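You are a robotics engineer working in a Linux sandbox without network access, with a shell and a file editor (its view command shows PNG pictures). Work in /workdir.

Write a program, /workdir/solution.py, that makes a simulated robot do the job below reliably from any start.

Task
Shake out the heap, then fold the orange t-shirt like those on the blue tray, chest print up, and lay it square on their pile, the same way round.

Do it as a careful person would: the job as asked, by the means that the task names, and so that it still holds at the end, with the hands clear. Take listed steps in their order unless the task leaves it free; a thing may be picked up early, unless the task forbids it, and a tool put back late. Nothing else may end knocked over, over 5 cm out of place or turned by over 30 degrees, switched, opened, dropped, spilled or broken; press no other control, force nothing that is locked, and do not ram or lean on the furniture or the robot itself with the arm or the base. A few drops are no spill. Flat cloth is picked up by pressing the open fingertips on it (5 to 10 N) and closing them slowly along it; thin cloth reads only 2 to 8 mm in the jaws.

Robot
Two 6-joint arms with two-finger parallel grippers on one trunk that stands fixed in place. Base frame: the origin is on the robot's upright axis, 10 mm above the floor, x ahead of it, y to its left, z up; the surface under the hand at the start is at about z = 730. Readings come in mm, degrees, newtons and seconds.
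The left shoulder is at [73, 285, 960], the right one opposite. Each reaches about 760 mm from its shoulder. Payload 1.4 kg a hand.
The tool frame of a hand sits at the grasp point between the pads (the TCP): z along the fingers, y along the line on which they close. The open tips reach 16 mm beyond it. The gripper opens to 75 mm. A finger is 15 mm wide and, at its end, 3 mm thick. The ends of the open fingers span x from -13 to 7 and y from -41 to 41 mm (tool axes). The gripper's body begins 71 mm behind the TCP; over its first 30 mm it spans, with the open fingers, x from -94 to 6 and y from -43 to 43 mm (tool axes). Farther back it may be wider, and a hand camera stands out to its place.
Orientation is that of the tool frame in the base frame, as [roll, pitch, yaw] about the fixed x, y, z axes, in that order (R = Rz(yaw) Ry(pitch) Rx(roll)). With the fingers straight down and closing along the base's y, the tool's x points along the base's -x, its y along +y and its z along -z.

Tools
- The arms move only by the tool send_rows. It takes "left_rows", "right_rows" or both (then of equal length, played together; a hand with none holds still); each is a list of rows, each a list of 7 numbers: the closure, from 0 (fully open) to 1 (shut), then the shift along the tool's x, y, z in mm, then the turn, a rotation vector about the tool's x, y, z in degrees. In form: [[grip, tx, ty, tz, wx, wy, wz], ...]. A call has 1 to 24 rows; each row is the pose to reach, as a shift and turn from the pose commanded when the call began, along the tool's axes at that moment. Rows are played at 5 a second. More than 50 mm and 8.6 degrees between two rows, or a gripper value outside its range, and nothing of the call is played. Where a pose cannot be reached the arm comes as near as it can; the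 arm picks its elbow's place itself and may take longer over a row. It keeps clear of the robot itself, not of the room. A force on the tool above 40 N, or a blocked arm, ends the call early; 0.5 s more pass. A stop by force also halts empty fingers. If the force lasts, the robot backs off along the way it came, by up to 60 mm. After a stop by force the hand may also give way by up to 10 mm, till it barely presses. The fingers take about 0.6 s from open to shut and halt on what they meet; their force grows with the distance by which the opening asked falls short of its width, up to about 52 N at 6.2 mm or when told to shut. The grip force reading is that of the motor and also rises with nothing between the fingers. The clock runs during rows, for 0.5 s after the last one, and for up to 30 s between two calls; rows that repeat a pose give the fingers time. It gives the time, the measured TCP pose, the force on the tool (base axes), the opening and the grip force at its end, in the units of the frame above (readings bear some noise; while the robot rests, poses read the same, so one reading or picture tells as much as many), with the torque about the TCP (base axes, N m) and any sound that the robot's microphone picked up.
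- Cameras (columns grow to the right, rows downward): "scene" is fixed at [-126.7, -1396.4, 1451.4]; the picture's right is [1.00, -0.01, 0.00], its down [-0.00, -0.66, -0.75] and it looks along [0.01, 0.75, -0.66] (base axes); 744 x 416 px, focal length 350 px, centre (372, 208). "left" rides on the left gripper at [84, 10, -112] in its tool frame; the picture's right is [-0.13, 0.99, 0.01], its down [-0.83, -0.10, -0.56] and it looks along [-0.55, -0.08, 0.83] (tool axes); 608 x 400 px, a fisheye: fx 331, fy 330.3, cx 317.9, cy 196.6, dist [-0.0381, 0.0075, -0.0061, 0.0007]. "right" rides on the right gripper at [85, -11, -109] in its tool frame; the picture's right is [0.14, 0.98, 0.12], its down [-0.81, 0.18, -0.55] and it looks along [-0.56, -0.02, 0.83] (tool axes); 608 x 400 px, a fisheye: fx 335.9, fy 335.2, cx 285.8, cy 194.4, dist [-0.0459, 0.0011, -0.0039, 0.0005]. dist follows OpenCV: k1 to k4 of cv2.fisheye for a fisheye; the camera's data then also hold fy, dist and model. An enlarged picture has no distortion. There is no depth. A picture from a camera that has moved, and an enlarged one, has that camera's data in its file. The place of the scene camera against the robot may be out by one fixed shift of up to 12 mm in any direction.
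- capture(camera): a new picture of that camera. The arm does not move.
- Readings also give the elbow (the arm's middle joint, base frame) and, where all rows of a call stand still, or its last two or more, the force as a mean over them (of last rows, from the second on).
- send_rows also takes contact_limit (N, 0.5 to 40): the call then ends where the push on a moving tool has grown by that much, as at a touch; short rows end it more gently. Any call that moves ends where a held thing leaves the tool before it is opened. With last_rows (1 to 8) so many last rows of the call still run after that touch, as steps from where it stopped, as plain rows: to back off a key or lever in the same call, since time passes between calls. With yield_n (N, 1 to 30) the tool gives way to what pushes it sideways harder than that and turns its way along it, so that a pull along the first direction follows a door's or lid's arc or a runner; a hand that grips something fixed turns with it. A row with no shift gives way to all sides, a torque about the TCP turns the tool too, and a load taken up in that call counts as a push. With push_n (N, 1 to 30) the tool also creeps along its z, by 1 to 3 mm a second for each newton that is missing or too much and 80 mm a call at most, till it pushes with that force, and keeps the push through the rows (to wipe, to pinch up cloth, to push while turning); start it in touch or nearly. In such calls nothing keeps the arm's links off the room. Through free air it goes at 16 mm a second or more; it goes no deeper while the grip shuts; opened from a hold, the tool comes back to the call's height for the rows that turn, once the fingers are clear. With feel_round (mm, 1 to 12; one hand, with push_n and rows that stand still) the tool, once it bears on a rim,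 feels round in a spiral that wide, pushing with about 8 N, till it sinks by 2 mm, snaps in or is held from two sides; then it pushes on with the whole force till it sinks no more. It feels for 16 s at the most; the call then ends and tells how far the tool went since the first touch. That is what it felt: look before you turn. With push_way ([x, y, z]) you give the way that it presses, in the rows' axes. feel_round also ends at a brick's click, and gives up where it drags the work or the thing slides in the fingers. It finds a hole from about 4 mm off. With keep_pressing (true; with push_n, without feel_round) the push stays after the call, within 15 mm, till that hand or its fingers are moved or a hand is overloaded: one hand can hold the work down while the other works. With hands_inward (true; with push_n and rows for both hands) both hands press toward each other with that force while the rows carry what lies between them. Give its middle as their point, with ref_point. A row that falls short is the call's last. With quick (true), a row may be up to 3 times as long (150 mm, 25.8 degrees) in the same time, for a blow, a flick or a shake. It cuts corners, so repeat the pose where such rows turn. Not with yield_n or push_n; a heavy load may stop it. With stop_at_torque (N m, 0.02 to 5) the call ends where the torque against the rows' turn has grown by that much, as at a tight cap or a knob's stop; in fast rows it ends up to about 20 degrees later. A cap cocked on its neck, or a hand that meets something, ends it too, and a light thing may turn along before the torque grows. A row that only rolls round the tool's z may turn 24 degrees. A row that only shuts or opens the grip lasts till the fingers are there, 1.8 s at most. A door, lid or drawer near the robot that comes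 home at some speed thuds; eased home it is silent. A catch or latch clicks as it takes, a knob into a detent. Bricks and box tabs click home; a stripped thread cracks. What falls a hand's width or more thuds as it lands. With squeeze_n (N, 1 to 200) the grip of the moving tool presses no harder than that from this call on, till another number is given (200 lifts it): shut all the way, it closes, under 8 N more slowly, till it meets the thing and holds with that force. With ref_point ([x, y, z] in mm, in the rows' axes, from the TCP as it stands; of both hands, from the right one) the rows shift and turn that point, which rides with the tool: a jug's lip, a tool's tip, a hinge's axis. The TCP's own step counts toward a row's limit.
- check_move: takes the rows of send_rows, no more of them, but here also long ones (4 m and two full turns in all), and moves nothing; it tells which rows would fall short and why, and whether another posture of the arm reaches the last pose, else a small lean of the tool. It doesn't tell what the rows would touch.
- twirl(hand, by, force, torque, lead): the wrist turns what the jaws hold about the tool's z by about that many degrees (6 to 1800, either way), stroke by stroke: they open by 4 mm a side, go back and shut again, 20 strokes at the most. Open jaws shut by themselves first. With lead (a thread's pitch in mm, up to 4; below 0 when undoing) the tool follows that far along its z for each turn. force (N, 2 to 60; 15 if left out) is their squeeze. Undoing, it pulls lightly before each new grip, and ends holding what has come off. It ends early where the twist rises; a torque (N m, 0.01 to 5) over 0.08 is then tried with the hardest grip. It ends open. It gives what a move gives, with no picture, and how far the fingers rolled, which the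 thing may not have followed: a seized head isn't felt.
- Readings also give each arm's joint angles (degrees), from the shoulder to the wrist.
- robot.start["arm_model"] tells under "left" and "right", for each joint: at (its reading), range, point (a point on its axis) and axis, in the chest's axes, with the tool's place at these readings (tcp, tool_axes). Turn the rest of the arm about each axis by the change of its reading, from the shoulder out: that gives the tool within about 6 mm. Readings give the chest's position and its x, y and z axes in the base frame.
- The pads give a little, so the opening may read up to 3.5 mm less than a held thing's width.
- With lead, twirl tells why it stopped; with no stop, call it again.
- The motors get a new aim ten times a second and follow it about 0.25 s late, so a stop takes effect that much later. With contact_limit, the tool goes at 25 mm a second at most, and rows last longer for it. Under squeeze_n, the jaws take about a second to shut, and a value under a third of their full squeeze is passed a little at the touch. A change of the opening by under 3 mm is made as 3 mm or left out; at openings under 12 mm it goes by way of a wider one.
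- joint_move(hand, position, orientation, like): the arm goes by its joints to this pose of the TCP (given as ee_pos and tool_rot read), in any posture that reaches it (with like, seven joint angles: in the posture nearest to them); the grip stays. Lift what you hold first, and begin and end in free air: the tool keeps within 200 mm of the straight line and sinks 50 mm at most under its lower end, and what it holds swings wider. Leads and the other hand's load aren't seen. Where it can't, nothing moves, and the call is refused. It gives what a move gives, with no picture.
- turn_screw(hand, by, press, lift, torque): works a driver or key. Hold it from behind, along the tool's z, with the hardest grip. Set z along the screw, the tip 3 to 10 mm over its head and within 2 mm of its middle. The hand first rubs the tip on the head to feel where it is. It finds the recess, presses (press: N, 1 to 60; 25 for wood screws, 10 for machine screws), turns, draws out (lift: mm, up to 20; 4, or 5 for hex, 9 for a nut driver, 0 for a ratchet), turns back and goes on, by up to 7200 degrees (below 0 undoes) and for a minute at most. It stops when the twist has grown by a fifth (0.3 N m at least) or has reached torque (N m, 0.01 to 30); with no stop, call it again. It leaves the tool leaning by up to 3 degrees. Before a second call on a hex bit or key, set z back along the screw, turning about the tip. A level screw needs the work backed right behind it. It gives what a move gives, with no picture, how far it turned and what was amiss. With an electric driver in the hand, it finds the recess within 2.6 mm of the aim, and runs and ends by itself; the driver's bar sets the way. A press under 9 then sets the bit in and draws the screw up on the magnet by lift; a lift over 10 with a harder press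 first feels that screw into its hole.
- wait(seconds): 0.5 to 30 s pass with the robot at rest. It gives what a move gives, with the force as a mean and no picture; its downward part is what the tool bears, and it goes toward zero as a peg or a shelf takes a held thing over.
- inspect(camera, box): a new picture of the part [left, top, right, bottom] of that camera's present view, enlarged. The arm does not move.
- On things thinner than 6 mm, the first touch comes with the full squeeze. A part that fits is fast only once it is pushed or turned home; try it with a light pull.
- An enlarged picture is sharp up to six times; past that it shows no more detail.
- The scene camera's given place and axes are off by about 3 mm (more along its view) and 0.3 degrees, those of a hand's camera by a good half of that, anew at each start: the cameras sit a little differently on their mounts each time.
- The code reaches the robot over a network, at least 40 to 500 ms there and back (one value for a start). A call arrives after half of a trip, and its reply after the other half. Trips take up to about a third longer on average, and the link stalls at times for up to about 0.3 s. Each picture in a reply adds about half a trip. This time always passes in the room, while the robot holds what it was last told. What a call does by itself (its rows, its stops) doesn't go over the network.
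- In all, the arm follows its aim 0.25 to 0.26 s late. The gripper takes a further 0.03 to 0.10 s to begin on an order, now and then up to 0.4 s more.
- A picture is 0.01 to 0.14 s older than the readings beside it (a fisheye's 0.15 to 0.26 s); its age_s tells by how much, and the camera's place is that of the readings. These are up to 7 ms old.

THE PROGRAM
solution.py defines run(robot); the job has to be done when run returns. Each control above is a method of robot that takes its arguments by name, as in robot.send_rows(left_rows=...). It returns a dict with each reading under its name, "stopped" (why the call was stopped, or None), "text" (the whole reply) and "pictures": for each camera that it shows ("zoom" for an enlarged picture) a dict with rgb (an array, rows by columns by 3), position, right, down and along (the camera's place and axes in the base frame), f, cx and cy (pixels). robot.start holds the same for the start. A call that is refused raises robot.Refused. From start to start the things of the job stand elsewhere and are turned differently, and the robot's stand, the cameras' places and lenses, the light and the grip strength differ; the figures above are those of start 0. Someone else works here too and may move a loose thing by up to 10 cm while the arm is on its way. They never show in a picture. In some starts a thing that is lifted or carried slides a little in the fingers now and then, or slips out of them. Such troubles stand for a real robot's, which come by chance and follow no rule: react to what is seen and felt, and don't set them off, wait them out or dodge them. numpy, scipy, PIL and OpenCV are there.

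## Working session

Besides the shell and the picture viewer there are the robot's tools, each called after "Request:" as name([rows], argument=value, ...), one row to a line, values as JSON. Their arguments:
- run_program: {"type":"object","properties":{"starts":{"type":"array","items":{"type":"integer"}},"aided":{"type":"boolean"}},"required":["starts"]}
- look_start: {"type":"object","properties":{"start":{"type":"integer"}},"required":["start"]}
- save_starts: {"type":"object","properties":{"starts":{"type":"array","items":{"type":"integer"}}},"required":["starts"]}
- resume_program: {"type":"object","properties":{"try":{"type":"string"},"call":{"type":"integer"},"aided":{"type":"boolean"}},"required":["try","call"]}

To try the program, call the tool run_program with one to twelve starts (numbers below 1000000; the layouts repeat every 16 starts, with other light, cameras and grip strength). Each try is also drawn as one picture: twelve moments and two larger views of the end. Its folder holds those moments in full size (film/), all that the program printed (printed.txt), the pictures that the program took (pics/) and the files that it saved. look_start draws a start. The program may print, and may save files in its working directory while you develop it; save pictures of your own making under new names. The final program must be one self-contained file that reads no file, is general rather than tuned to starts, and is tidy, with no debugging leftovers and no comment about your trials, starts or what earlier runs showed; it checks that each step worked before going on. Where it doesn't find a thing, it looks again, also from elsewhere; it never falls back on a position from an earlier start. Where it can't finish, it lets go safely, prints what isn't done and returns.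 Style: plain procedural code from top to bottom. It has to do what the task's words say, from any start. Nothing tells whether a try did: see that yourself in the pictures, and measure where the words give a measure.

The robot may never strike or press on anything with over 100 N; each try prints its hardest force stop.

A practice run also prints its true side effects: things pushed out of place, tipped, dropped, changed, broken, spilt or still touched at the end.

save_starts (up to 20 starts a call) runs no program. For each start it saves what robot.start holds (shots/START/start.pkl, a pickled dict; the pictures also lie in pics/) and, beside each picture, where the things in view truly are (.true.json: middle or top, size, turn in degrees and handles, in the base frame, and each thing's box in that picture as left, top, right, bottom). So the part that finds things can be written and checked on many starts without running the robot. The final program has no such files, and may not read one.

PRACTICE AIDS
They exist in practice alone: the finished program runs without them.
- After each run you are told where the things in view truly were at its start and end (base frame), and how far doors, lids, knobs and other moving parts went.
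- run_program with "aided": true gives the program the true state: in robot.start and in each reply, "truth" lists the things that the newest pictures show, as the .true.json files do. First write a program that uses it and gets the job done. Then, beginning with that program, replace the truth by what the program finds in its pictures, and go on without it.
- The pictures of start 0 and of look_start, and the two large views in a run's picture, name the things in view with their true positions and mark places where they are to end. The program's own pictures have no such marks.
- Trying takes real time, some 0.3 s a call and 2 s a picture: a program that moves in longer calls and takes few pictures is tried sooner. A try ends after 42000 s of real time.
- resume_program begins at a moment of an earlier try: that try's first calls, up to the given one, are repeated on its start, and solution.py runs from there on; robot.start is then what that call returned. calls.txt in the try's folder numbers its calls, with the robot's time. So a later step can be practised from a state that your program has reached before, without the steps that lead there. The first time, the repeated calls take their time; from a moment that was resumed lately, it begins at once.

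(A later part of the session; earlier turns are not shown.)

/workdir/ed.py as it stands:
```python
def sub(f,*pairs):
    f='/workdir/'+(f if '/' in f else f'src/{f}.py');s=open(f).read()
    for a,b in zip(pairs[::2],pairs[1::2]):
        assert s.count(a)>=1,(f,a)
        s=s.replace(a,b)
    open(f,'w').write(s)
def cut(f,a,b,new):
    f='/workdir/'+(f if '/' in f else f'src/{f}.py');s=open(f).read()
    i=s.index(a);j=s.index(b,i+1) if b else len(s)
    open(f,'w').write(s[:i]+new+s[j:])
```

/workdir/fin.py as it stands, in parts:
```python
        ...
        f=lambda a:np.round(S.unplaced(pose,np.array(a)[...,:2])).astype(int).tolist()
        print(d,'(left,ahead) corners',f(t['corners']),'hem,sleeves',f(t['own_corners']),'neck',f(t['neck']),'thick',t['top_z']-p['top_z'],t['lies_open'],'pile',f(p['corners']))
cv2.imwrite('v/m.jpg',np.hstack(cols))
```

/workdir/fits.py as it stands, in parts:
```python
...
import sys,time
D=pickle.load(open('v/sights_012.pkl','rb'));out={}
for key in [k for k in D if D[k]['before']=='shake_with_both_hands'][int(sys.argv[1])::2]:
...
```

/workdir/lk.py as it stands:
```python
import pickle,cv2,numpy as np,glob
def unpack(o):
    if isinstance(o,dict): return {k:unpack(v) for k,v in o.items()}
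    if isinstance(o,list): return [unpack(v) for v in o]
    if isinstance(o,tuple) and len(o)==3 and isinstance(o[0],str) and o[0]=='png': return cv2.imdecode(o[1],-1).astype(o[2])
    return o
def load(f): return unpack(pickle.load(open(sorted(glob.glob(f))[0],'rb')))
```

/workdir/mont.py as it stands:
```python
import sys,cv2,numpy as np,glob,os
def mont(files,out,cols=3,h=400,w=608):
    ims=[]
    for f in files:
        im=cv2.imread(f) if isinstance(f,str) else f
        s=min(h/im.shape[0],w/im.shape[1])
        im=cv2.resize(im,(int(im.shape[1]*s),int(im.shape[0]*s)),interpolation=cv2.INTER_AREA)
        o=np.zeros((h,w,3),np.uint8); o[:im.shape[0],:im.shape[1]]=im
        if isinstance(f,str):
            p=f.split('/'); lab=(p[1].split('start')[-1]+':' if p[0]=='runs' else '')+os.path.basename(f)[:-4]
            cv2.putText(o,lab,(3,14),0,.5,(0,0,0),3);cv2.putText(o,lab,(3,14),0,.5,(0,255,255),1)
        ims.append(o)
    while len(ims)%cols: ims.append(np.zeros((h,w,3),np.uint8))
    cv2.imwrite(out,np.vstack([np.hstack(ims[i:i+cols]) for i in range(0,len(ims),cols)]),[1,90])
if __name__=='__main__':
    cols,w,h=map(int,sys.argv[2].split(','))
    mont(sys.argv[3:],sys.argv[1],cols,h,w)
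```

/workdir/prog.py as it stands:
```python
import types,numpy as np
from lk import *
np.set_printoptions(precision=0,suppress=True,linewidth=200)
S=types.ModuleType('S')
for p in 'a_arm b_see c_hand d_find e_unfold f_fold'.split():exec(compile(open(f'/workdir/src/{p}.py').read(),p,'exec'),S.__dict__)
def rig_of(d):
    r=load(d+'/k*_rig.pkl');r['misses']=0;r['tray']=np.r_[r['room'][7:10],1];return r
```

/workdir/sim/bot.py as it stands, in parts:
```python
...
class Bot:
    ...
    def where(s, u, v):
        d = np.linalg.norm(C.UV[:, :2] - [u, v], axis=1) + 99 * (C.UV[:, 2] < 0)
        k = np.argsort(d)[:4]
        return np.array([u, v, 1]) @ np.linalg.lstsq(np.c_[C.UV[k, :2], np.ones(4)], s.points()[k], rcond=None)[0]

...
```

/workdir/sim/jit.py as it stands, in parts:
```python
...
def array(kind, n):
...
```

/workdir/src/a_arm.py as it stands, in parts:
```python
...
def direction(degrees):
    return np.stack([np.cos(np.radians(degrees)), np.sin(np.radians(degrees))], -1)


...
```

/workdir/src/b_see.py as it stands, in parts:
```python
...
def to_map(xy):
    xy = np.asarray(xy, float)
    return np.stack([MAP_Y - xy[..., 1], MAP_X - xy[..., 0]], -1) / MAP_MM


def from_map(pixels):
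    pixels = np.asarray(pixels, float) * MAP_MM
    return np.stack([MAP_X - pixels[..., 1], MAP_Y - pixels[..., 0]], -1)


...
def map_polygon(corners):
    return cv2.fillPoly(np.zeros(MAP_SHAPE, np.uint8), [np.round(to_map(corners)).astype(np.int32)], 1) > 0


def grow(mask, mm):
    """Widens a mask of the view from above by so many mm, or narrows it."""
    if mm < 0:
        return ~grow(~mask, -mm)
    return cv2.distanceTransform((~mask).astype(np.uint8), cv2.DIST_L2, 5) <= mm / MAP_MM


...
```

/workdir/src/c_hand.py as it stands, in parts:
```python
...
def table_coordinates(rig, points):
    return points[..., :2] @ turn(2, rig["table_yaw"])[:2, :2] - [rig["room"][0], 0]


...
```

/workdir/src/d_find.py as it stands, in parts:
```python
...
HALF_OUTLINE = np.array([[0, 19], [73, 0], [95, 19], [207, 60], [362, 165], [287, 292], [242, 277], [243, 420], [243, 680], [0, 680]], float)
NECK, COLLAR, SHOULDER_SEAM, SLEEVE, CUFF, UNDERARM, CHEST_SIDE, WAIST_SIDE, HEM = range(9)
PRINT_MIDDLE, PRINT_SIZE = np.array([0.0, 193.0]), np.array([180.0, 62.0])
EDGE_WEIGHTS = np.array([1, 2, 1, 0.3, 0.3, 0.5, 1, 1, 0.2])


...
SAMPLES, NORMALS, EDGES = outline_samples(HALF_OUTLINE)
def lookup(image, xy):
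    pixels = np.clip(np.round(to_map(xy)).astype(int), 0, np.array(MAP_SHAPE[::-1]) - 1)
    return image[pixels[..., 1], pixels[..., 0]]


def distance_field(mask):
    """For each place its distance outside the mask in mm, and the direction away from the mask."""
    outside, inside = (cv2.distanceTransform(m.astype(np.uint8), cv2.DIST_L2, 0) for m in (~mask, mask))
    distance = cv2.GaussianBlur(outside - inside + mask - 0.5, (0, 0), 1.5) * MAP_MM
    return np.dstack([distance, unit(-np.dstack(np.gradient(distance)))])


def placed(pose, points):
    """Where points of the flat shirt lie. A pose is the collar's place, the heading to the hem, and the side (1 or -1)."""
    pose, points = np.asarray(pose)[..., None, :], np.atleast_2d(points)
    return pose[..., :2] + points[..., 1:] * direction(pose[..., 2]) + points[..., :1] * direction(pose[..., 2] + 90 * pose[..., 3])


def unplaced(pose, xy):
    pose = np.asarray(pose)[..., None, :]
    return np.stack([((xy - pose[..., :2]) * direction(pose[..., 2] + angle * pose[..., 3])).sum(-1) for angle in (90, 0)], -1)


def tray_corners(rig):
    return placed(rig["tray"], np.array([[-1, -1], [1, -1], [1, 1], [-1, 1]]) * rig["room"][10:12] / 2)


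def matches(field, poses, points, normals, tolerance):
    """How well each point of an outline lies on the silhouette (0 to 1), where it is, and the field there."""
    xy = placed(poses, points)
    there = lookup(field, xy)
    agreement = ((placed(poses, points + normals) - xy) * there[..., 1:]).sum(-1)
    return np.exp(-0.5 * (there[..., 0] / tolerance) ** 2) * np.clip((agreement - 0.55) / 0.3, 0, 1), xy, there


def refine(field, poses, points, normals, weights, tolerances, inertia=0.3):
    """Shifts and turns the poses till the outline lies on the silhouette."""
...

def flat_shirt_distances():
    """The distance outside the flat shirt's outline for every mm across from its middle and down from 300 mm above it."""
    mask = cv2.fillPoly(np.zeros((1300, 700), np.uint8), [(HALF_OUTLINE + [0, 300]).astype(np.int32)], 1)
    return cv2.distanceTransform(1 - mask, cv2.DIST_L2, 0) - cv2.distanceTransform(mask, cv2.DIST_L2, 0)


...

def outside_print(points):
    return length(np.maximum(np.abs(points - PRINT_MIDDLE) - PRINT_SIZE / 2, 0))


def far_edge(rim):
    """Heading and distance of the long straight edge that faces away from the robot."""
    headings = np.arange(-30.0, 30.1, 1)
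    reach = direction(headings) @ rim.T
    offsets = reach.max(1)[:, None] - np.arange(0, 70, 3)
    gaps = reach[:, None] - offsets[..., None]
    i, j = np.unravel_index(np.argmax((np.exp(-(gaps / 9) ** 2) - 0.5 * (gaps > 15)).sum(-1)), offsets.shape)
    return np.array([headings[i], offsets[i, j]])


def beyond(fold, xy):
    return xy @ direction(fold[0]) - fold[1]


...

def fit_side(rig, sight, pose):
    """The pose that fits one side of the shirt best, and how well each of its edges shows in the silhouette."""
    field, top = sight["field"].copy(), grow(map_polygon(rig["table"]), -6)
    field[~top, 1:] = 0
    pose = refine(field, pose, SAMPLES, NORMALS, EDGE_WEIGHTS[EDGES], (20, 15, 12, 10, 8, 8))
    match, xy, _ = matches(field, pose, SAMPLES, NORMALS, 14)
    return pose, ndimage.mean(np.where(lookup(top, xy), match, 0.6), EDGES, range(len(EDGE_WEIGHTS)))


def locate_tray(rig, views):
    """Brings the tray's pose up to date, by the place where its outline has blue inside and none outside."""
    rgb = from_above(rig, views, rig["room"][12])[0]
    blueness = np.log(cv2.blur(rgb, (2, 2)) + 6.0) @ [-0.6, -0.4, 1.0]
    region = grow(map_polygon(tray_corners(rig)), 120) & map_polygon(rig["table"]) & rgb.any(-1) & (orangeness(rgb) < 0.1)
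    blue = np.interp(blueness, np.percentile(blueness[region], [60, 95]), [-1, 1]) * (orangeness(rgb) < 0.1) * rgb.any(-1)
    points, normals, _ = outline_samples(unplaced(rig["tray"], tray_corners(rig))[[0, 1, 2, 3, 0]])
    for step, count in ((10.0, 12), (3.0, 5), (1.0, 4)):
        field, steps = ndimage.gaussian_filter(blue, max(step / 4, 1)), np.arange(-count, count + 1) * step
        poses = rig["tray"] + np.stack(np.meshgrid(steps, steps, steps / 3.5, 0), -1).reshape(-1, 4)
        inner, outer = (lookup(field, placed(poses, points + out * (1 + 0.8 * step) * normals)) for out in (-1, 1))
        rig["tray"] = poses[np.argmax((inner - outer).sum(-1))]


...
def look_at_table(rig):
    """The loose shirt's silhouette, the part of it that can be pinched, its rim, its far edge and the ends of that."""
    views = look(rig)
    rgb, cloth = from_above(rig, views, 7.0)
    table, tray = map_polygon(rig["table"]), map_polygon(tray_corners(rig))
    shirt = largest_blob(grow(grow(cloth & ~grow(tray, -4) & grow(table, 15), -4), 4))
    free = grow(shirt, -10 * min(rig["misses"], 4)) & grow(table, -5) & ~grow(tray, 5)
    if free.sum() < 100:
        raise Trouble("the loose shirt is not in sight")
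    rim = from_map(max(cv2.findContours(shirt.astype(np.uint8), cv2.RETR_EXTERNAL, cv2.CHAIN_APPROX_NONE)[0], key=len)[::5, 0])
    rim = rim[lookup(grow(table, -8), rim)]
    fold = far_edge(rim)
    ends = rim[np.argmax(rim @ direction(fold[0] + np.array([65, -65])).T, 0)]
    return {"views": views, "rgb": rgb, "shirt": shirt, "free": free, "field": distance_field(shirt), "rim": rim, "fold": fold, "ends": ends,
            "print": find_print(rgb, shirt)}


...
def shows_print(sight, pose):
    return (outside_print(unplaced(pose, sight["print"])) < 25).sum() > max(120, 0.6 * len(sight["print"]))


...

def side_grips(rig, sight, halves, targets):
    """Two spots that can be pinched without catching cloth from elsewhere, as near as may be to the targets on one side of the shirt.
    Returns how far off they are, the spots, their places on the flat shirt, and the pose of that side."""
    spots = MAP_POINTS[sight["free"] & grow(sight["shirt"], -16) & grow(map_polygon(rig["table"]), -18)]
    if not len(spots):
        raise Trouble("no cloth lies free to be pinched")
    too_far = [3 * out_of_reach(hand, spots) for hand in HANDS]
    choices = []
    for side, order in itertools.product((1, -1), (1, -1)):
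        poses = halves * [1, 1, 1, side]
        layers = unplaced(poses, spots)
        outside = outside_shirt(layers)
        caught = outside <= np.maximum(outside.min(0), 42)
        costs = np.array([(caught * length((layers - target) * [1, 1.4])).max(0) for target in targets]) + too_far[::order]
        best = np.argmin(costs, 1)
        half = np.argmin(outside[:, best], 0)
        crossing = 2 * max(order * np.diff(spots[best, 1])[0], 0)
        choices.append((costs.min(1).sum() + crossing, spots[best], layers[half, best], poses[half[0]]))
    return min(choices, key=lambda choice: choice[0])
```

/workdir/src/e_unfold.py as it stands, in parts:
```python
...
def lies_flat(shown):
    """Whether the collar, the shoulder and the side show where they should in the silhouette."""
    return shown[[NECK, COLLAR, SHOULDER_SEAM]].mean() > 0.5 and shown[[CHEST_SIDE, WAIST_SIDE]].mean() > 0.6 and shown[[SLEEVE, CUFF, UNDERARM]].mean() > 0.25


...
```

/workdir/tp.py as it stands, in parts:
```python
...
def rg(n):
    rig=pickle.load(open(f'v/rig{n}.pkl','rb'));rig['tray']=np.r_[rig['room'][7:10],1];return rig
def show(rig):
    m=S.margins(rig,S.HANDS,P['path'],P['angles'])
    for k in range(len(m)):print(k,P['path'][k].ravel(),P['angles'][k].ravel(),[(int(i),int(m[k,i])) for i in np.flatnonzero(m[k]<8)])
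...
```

View /workdir/v/m.jpg

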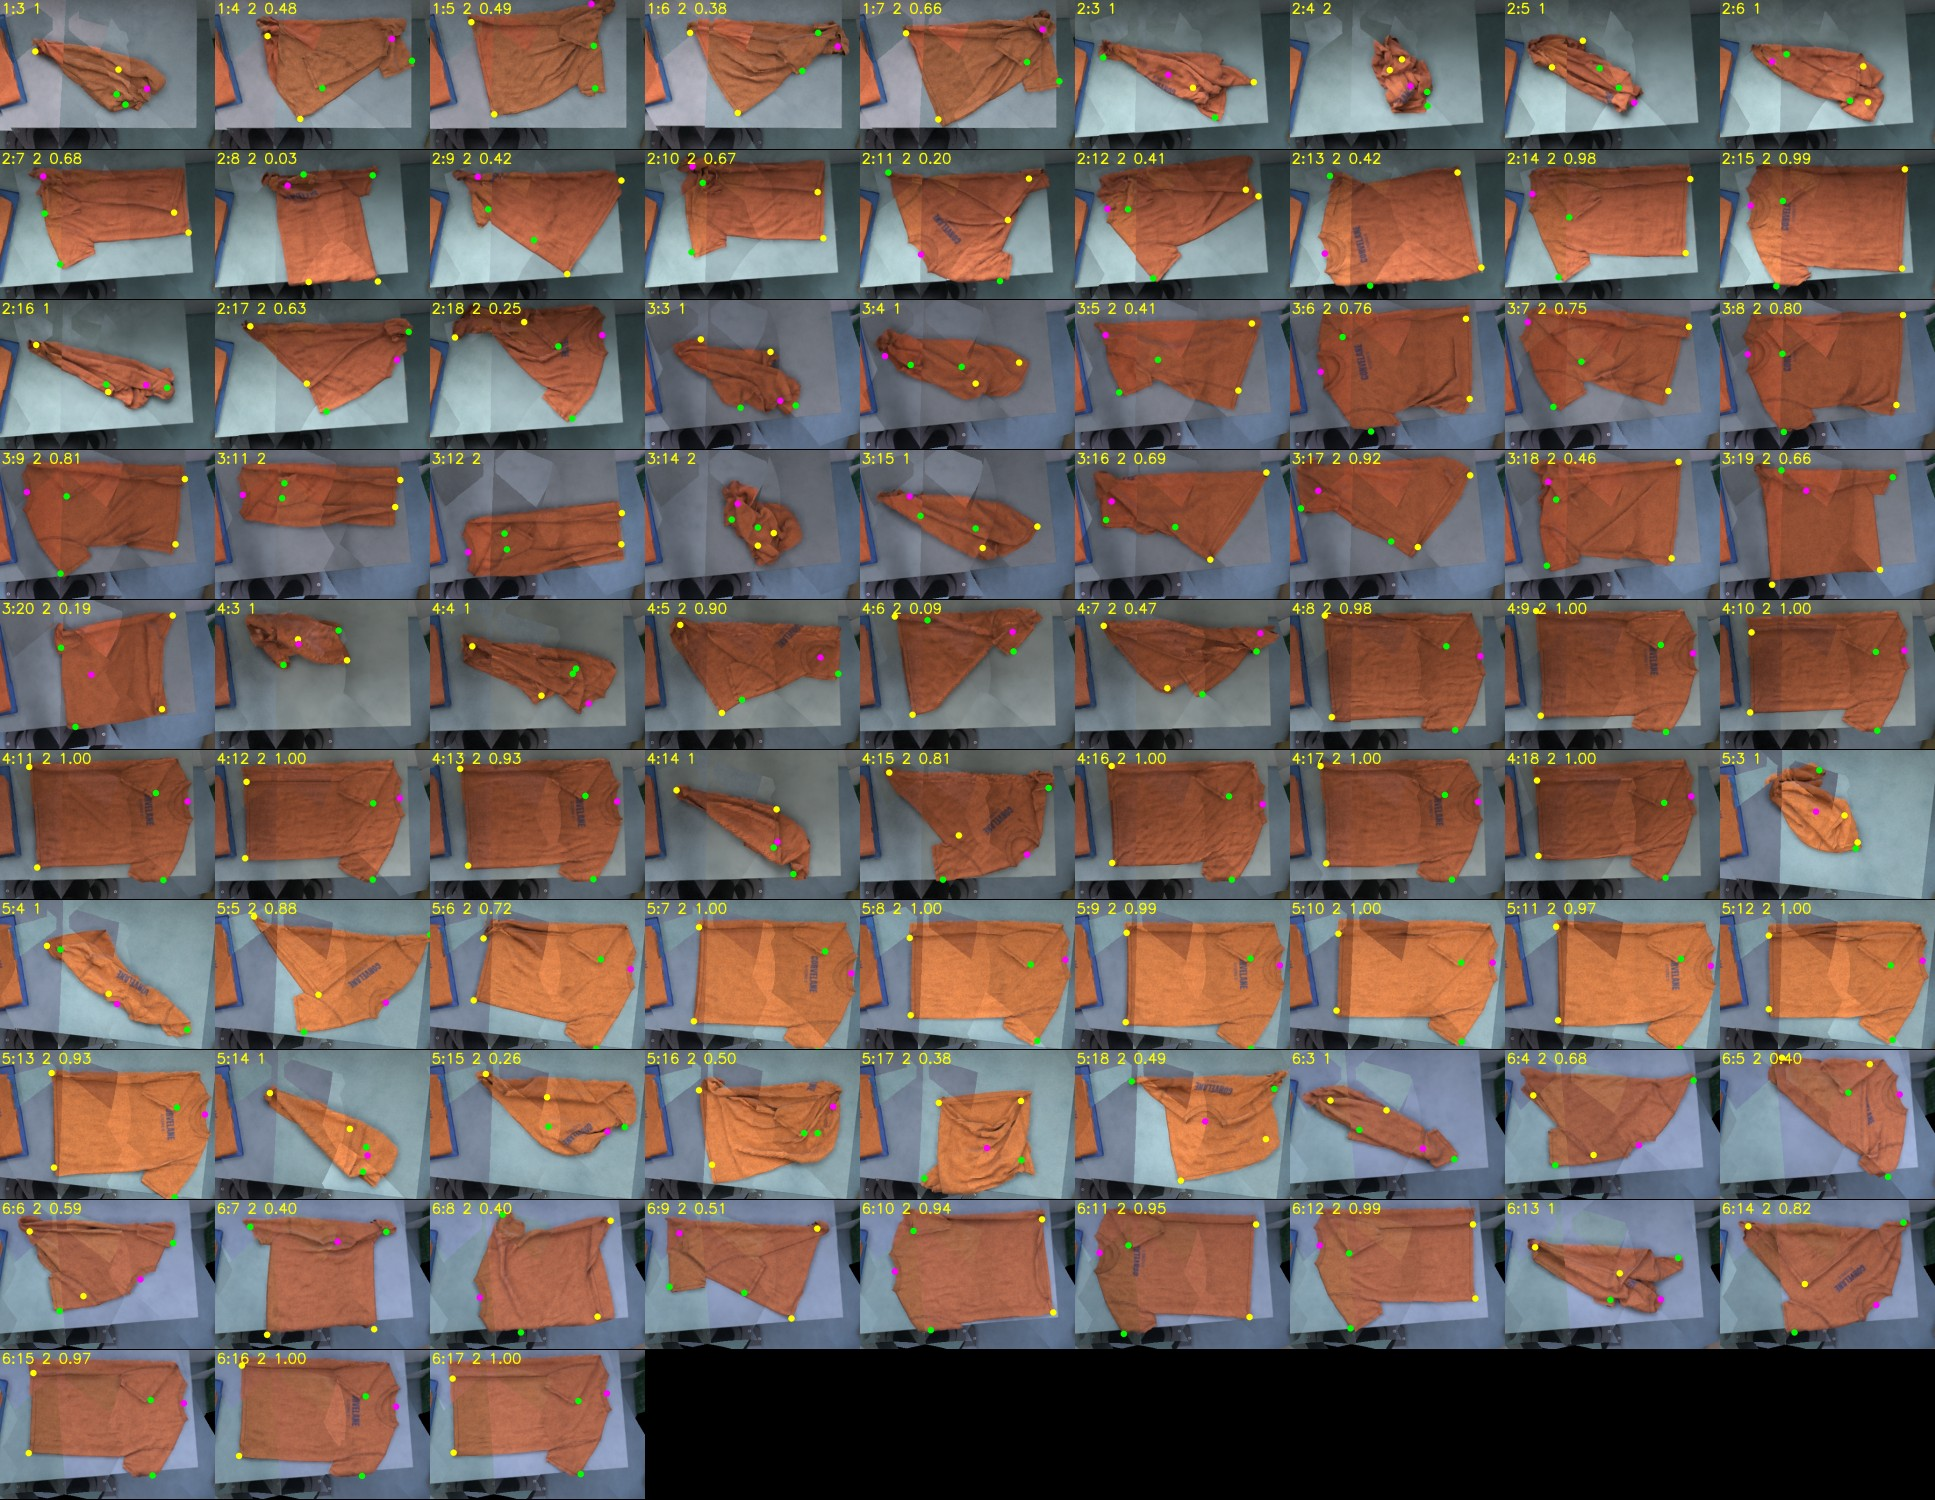

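```bash
cd /workdir && export OMP_NUM_THREADS=1; python - <<'E'
from ed import *
cut('d_find','def fit_side','def locate_tray','''def fit_side(rig, sight, poses):
    """The poses refined to fit one side of the shirt, and how well each of its edges shows in the silhouette."""
    field, top = sight["field"].copy(), grow(map_polygon(rig["table"]), -6)
    field[~top, 1:] = 0
    poses = refine(field, poses, SAMPLES, NORMALS, EDGE_WEIGHTS[EDGES], (20, 15, 12, 10, 8, 8))
    match, xy, there = matches(field, poses, SAMPLES, NORMALS, 14)
    members = np.eye(len(EDGE_WEIGHTS))[EDGES]
    return poses, np.where(lookup(top, xy), match, 0.6 * (there[..., 0] < 60)) @ members / members.sum(0)


def find_side(rig, sight):
    """Fits one side of the shirt, from any corner of the silhouette on; returns the best pose and how well its edges show."""
    rim = sight["rim"]
    cover = lookup(ndimage.gaussian_filter(sight["shirt"] * 1.0, 12), rim)
    corners = rim[(cover == ndimage.minimum_filter1d(cover, 9, mode="wrap")) & (cover < max(0.42, cover.min() + 0.01))]
    poses = np.array([[*corner - placed([0, 0, way, side], HALF_OUTLINE[-2])[0], way, side] for corner in corners for way in range(0, 360, 8) for side in (1, -1)])
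    poses, shown = fit_side(rig, sight, poses)
    along_fold = beyond(sight["fold"], placed(poses, HALF_OUTLINE[-3])[:, 0]) > -90
    best = np.argmax(shown @ EVIDENCE - 9 * along_fold)
    return poses[best], shown[best]


EVIDENCE = np.array([0.5, 0.3, 1, 0.5, 0.5, 0.3, 1.2, 2, 1.5])


''')
E
cat > q.py <<'E'
from prog import *
from mont import mont
D=pickle.load(open('v/sights_012.pkl','rb'));F={**pickle.load(open('v/fits_0.pkl','rb')),**pickle.load(open('v/fits_1.pkl','rb'))};ims=[]
for key,s in D.items():
    if key not in F or F[key][1]>.93:continue
    s['field']=S.distance_field(s['shirt']);im=s['rgb'][...,::-1].copy();t=s['truth'];pose,shown=S.find_side(s['rig'],s)
    txt=f"{key[0]}:{key[1]} {F[key][1]:.2f} {shown@S.EVIDENCE:.1f} {pose[3]:.0f}"
    for p,c in zip(t['own_corners']+[t['neck']],[(0,255,255)]*2+[(0,255,0)]*2+[(255,0,255)]):cv2.circle(im,tuple(S.to_map(p).astype(int).tolist()),6,c,-1)
    cv2.polylines(im,[S.to_map(S.placed(pose,S.HALF_OUTLINE)).astype(np.int32)],False,(255,255,255),1)
    if F[key][1]>.55:
        off,spots,places,p2=S.side_grips(s['rig'],s,F[key][0],S.SIDE_GRIPS);txt+=f' {off:.0f}'
        for p in spots:cv2.drawMarker(im,tuple(S.to_map(p).astype(int).tolist()),(255,255,0),0,14,2)
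    im=im[150:470,230:690].copy();cv2.putText(im,txt,(3,22),0,.8,(0,255,255),2);ims.append(im)
print(len(ims));mont(ims,'v/m.jpg',7,192,276)
E
time python q.py
```

```text
40
real	0m7.818s
user	0m7.155s
sys	0m0.782s
```

View /workdir/v/m.jpg

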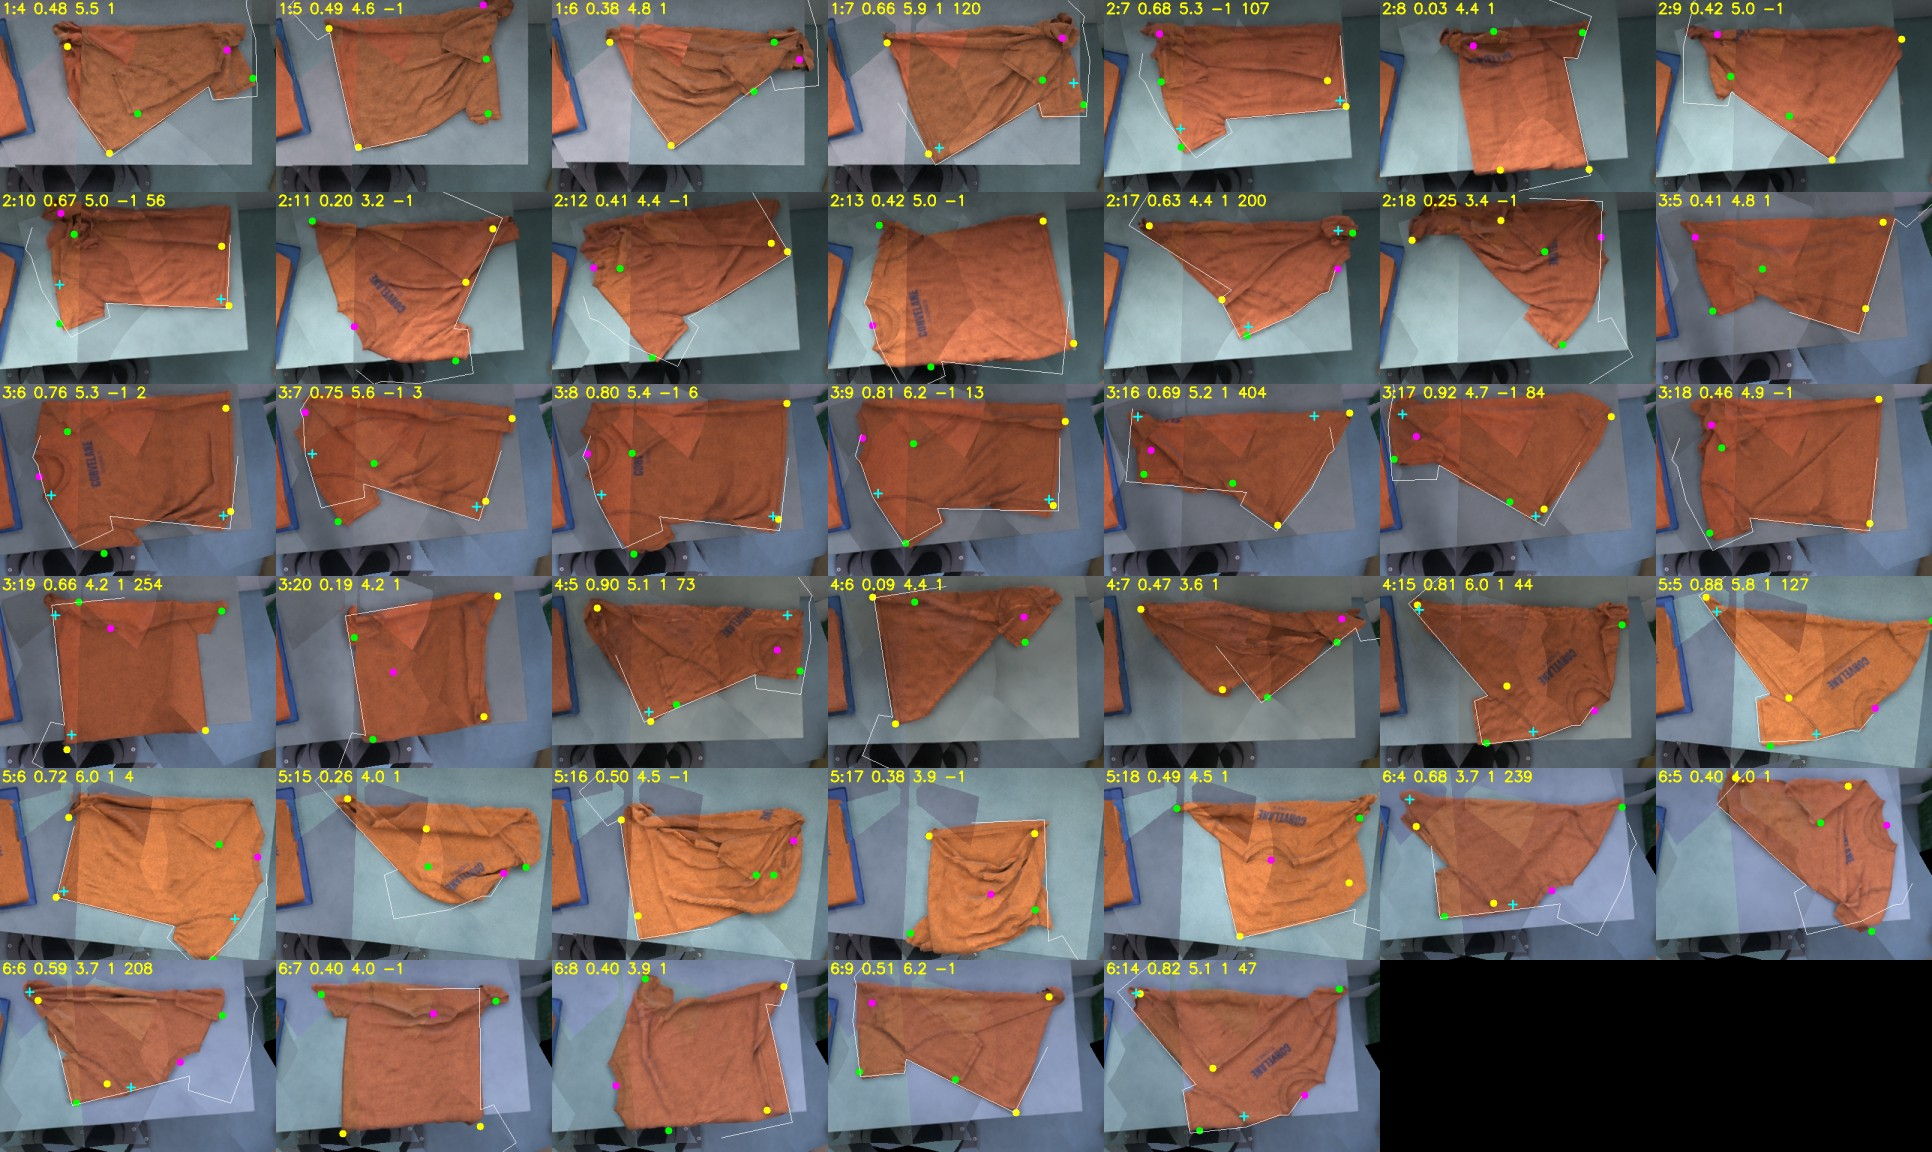

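```bash
cd /workdir && export OMP_NUM_THREADS=1; cp -r src old/src_ctx7; python - <<'E'
from ed import *
cut('d_find','def flat_shirt_distances','def outside_print','')
cut('d_find','def far_edge','def locate_tray','''def find_side(rig, sight):
    """Fits one side of the flat shirt to the silhouette, trying each of its corners as that of the hem.
    Returns the best pose and how well each edge of the outline shows there."""
    rim, field, top = sight["rim"], sight["field"].copy(), grow(map_polygon(rig["table"]), -6)
    field[~top, 1:] = 0
    cover = lookup(ndimage.gaussian_filter(sight["shirt"] * 1.0, 12), rim)
    corners = rim[(cover == ndimage.minimum_filter1d(cover, 9, mode="wrap")) & (cover < max(0.42, cover.min() + 0.01))]
    poses = [[*corner - placed([0, 0, way, side], HALF_OUTLINE[HEM])[0], way, side]
             for corner in corners for side in (1, -1) for way in range(45 - 90 * side, 316 - 90 * side, 6)]
    poses = refine(field, poses, SAMPLES, NORMALS, EDGE_WEIGHTS[EDGES], (25, 20, 15, 12, 10, 8, 8))
    match, xy, there = matches(field, poses, SAMPLES, NORMALS, 14)
    members = np.eye(len(EDGE_WEIGHTS))[EDGES] / np.bincount(EDGES)
    shown = np.where(lookup(top, xy), match, 0.6 * (there[..., 0] < 70)) @ members
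    outside = np.clip(there[..., 0] / 80 - 0.25, 0, 1) @ members
    best = np.argmax(shown @ EVIDENCE - outside @ COUNTER_EVIDENCE + 0.1 * poses[:, 3])
    return poses[best], shown[best]


''')
sub('d_find','EDGE_WEIGHTS = np.array([1, 2, 1, 0.3, 0.3, 0.5, 1, 1, 0.2])\n','''# How much each edge counts in placing the outline, for it where it shows, and against it where it lies beside the cloth.
EDGE_WEIGHTS = np.array([1, 2, 1, 0.3, 0.3, 0.5, 1, 1, 0.2])
EVIDENCE = np.array([0.8, 0.3, 1, 0.5, 0.5, 0.3, 1.2, 2, 1.2])
COUNTER_EVIDENCE = np.array([0.6, 0.3, 0.6, 0.2, 0.2, 0.2, 1, 1, 0.2])
''',
'''    rim = rim[lookup(grow(table, -8), rim)]
    fold = far_edge(rim)
    ends = rim[np.argmax(rim @ direction(fold[0] + np.array([65, -65])).T, 0)]
''','',''' "rim": rim, "fold": fold, "ends": ends,
            "print"''',' "rim": rim, "print"','its rim, its far edge and the ends of that.','its rim and its print.')
cut('d_find','\n\ndef side_grips',None,'')
E
cat > q.py <<'E'
from prog import *
from mont import mont
D=pickle.load(open('v/sights_012.pkl','rb'));F={**pickle.load(open('v/fits_0.pkl','rb')),**pickle.load(open('v/fits_1.pkl','rb'))};ims=[]
for key,s in D.items():
    if key not in F:continue
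    s['field']=S.distance_field(s['shirt']);im=s['rgb'][...,::-1].copy();t=s['truth'];s['rim']=S.from_map(max(cv2.findContours(s['shirt'].astype(np.uint8), cv2.RETR_EXTERNAL, cv2.CHAIN_APPROX_NONE)[0], key=len)[::5, 0]);pose,shown=S.find_side(s['rig'],s)
    if F[key][1]>.93:print(key,pose,(shown*100).round(),round(shown@S.EVIDENCE,1),S.lies_flat(shown),S.shows_print(s,pose),len(s['print']),S.unplaced(pose,np.array(t['neck'][:2])));continue
    txt=f"{key[0]}:{key[1]} {shown@S.EVIDENCE:.1f} {pose[3]:.0f} {pose[2]:.0f} s{shown[2]:.1f} {'F'*int(S.lies_flat(shown))}"
    for p,c in zip(t['own_corners']+[t['neck']],[(0,255,255)]*2+[(0,255,0)]*2+[(255,0,255)]):cv2.circle(im,tuple(S.to_map(p).astype(int).tolist()),6,c,-1)
    cv2.polylines(im,[S.to_map(S.placed(pose,S.HALF_OUTLINE)).astype(np.int32)],False,(255,255,255),1)
    im=im[150:470,230:690].copy();cv2.putText(im,txt,(3,22),0,.8,(0,255,255),2);ims.append(im)
print(len(ims));mont(ims,'v/m.jpg',8,160,230)
for n in range(1,13):
    rig=pickle.load(open(f'v/rig{n}.pkl','rb'));rig['tray']=np.r_[rig['room'][7:10],1];c=S.table_coordinates(rig,S.tray_corners(rig));print(n,rig['tray'][:3],np.array([c[:,1].min()-rig['room'][2],rig['room'][3]-c[:,1].max(),c[:,0].min()]),end=' | ')
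E
time python q.py
```

```text
(2, 14) [614. 156. 267.  -1.] [77. 99. 94. 93. 90. 27. 98. 96. 91.] 7.0 True False 0 [[ 2. 12.]]
(2, 15) [559. 145. 267.  -1.] [ 89.  99. 100.  89.  68.  71.  99.  99.  91.] 7.2 True True 700 [[-3. 14.]]
(4, 8) [ 565. -579.   94.    1.] [ 72.  60. 100.  80.  60.  80.  99.  96.  96.] 7.0 True False 0 [[ 5. 24.]]
(4, 9) [ 554. -566.   91.    1.] [ 83.  82.  98.  78.  62. 100.  99.  97.  90.] 7.1 True True 609 [[-19.  20.]]
(4, 10) [ 582. -547.   92.    1.] [ 99.  99.  99.  84.  76. 100.  99. 100.  99.] 7.6 True False 0 [[-1. 18.]]
(4, 11) [ 566. -565.   92.    1.] [ 83.  88.  99.  76.  64. 100. 100.  97.  98.] 7.2 True True 656 [[-15.  21.]]
(4, 12) [ 592. -548.   92.    1.] [ 99. 100.  99.  87.  82.  92.  99.  99.  96.] 7.5 True False 0 [[-3. 18.]]
(4, 13) [ 567. -564.   93.    1.] [87. 92. 99. 84. 62. 78. 98. 97. 90.] 7.1 True True 632 [[-14.  24.]]
(4, 16) [ 571. -557.   93.    1.] [ 99. 100.  99.  86.  62.  99.  96.  94.  52.] 6.8 True False 0 [[ 4. 14.]]
(4, 17) [ 569. -563.   93.    1.] [ 98.  96. 100.  83.  66.  90.  94.  97.  92.] 7.3 True True 620 [[-10.  17.]]
(4, 18) [ 604. -554.   93.    1.] [ 99.  99. 100.  91.  85.  86.  92.  98.  97.] 7.5 True False 0 [[ 1. 18.]]
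(5, 7) [ 477. -645.   86.    1.] [ 76.  60. 100.  84.  67.  98.  99. 100.  98.] 7.2 True True 996 [[-8. 24.]]
(5, 8) [ 540. -639.   91.    1.] [ 94.  80. 100.  97.  99.  88.  95. 100.  97.] 7.5 True False 0 [[-4. 20.]]
(5, 9) [ 507. -639.   90.    1.] [82. 80. 97. 89. 77. 72. 91. 98. 98.] 7.2 True True 773 [[-12.  22.]]
(5, 10) [ 533. -627.   89.    1.] [ 99. 100. 100.  97.  96.  72.  93. 100.  99.] 7.6 True False 0 [[ 3. 20.]]
(5, 11) [ 518. -644.   91.    1.] [73. 60. 96. 92. 70. 52. 82. 99. 99.] 6.8 True True 788 [[ 1. 24.]]
(5, 12) [ 543. -628.   90.    1.] [100. 100. 100.  99.  96.  67.  92.  99.  98.] 7.5 True False 0 [[ 2. 21.]]
(5, 13) [ 532. -644.   92.    1.] [66. 60. 97. 95. 47. 54. 84. 96. 98.] 6.7 True True 819 [[ 7. 27.]]
(6, 10) [487. 130. 276.  -1.] [ 88. 100. 100.  61.  43.  45.  99.  99.  85.] 6.8 True False 0 [[-5. 19.]]
(6, 11) [571. 179. 267.  -1.] [ 80.  99. 100.  85.  61.  59. 100.  98.  97.] 7.2 True True 642 [[-3. 23.]]
(6, 12) [597. 159. 271.  -1.] [83. 98. 99. 95. 91. 98. 99. 99. 98.] 7.5 True False 0 [[-8. 26.]]
(6, 15) [ 576. -548.   88.    1.] [84. 97. 99. 80. 62. 35. 99. 97. 85.] 6.9 True False 0 [[ 5. 21.]]
(6, 16) [ 546. -531.   87.    1.] [ 83.  90. 100.  74.  63.  99. 100.  98.  92.] 7.2 True True 844 [[-11.  18.]]
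(6, 17) [ 625. -512.   93.    1.] [ 91. 100. 100.  92.  85.  98.  95. 100.  98.] 7.5 True False 0 [[11. 16.]]
40
1 [511. 346.  15.] [726.  64.  29.] | 2 [452. 371. -11.] [717.  66.  19.] | 3 [482. 378.  11.] [765.  82.  51.] | 4 [520. 351.   8.] [746.  97.  71.] | 5 [515. 324.  10.] [753.  29.  16.] | 6 [501. 410. -10.] [782.  14.  57.] | 7 [564. 293.  -9.] [770.  93.  84.] | 8 [448. 364.   6.] [764. 114.  40.] | 9 [524. 396.  -0.] [800.  63.  83.] | 10 [494. 340. -16.] [765.  30.  25.] | 11 [534. 357.   5.] [795.  47.  72.] | 12 [529. 359. -14.] [737.  55.  68.] | 
real	0m11.802s
user	0m10.746s
sys	0m1.199s
```

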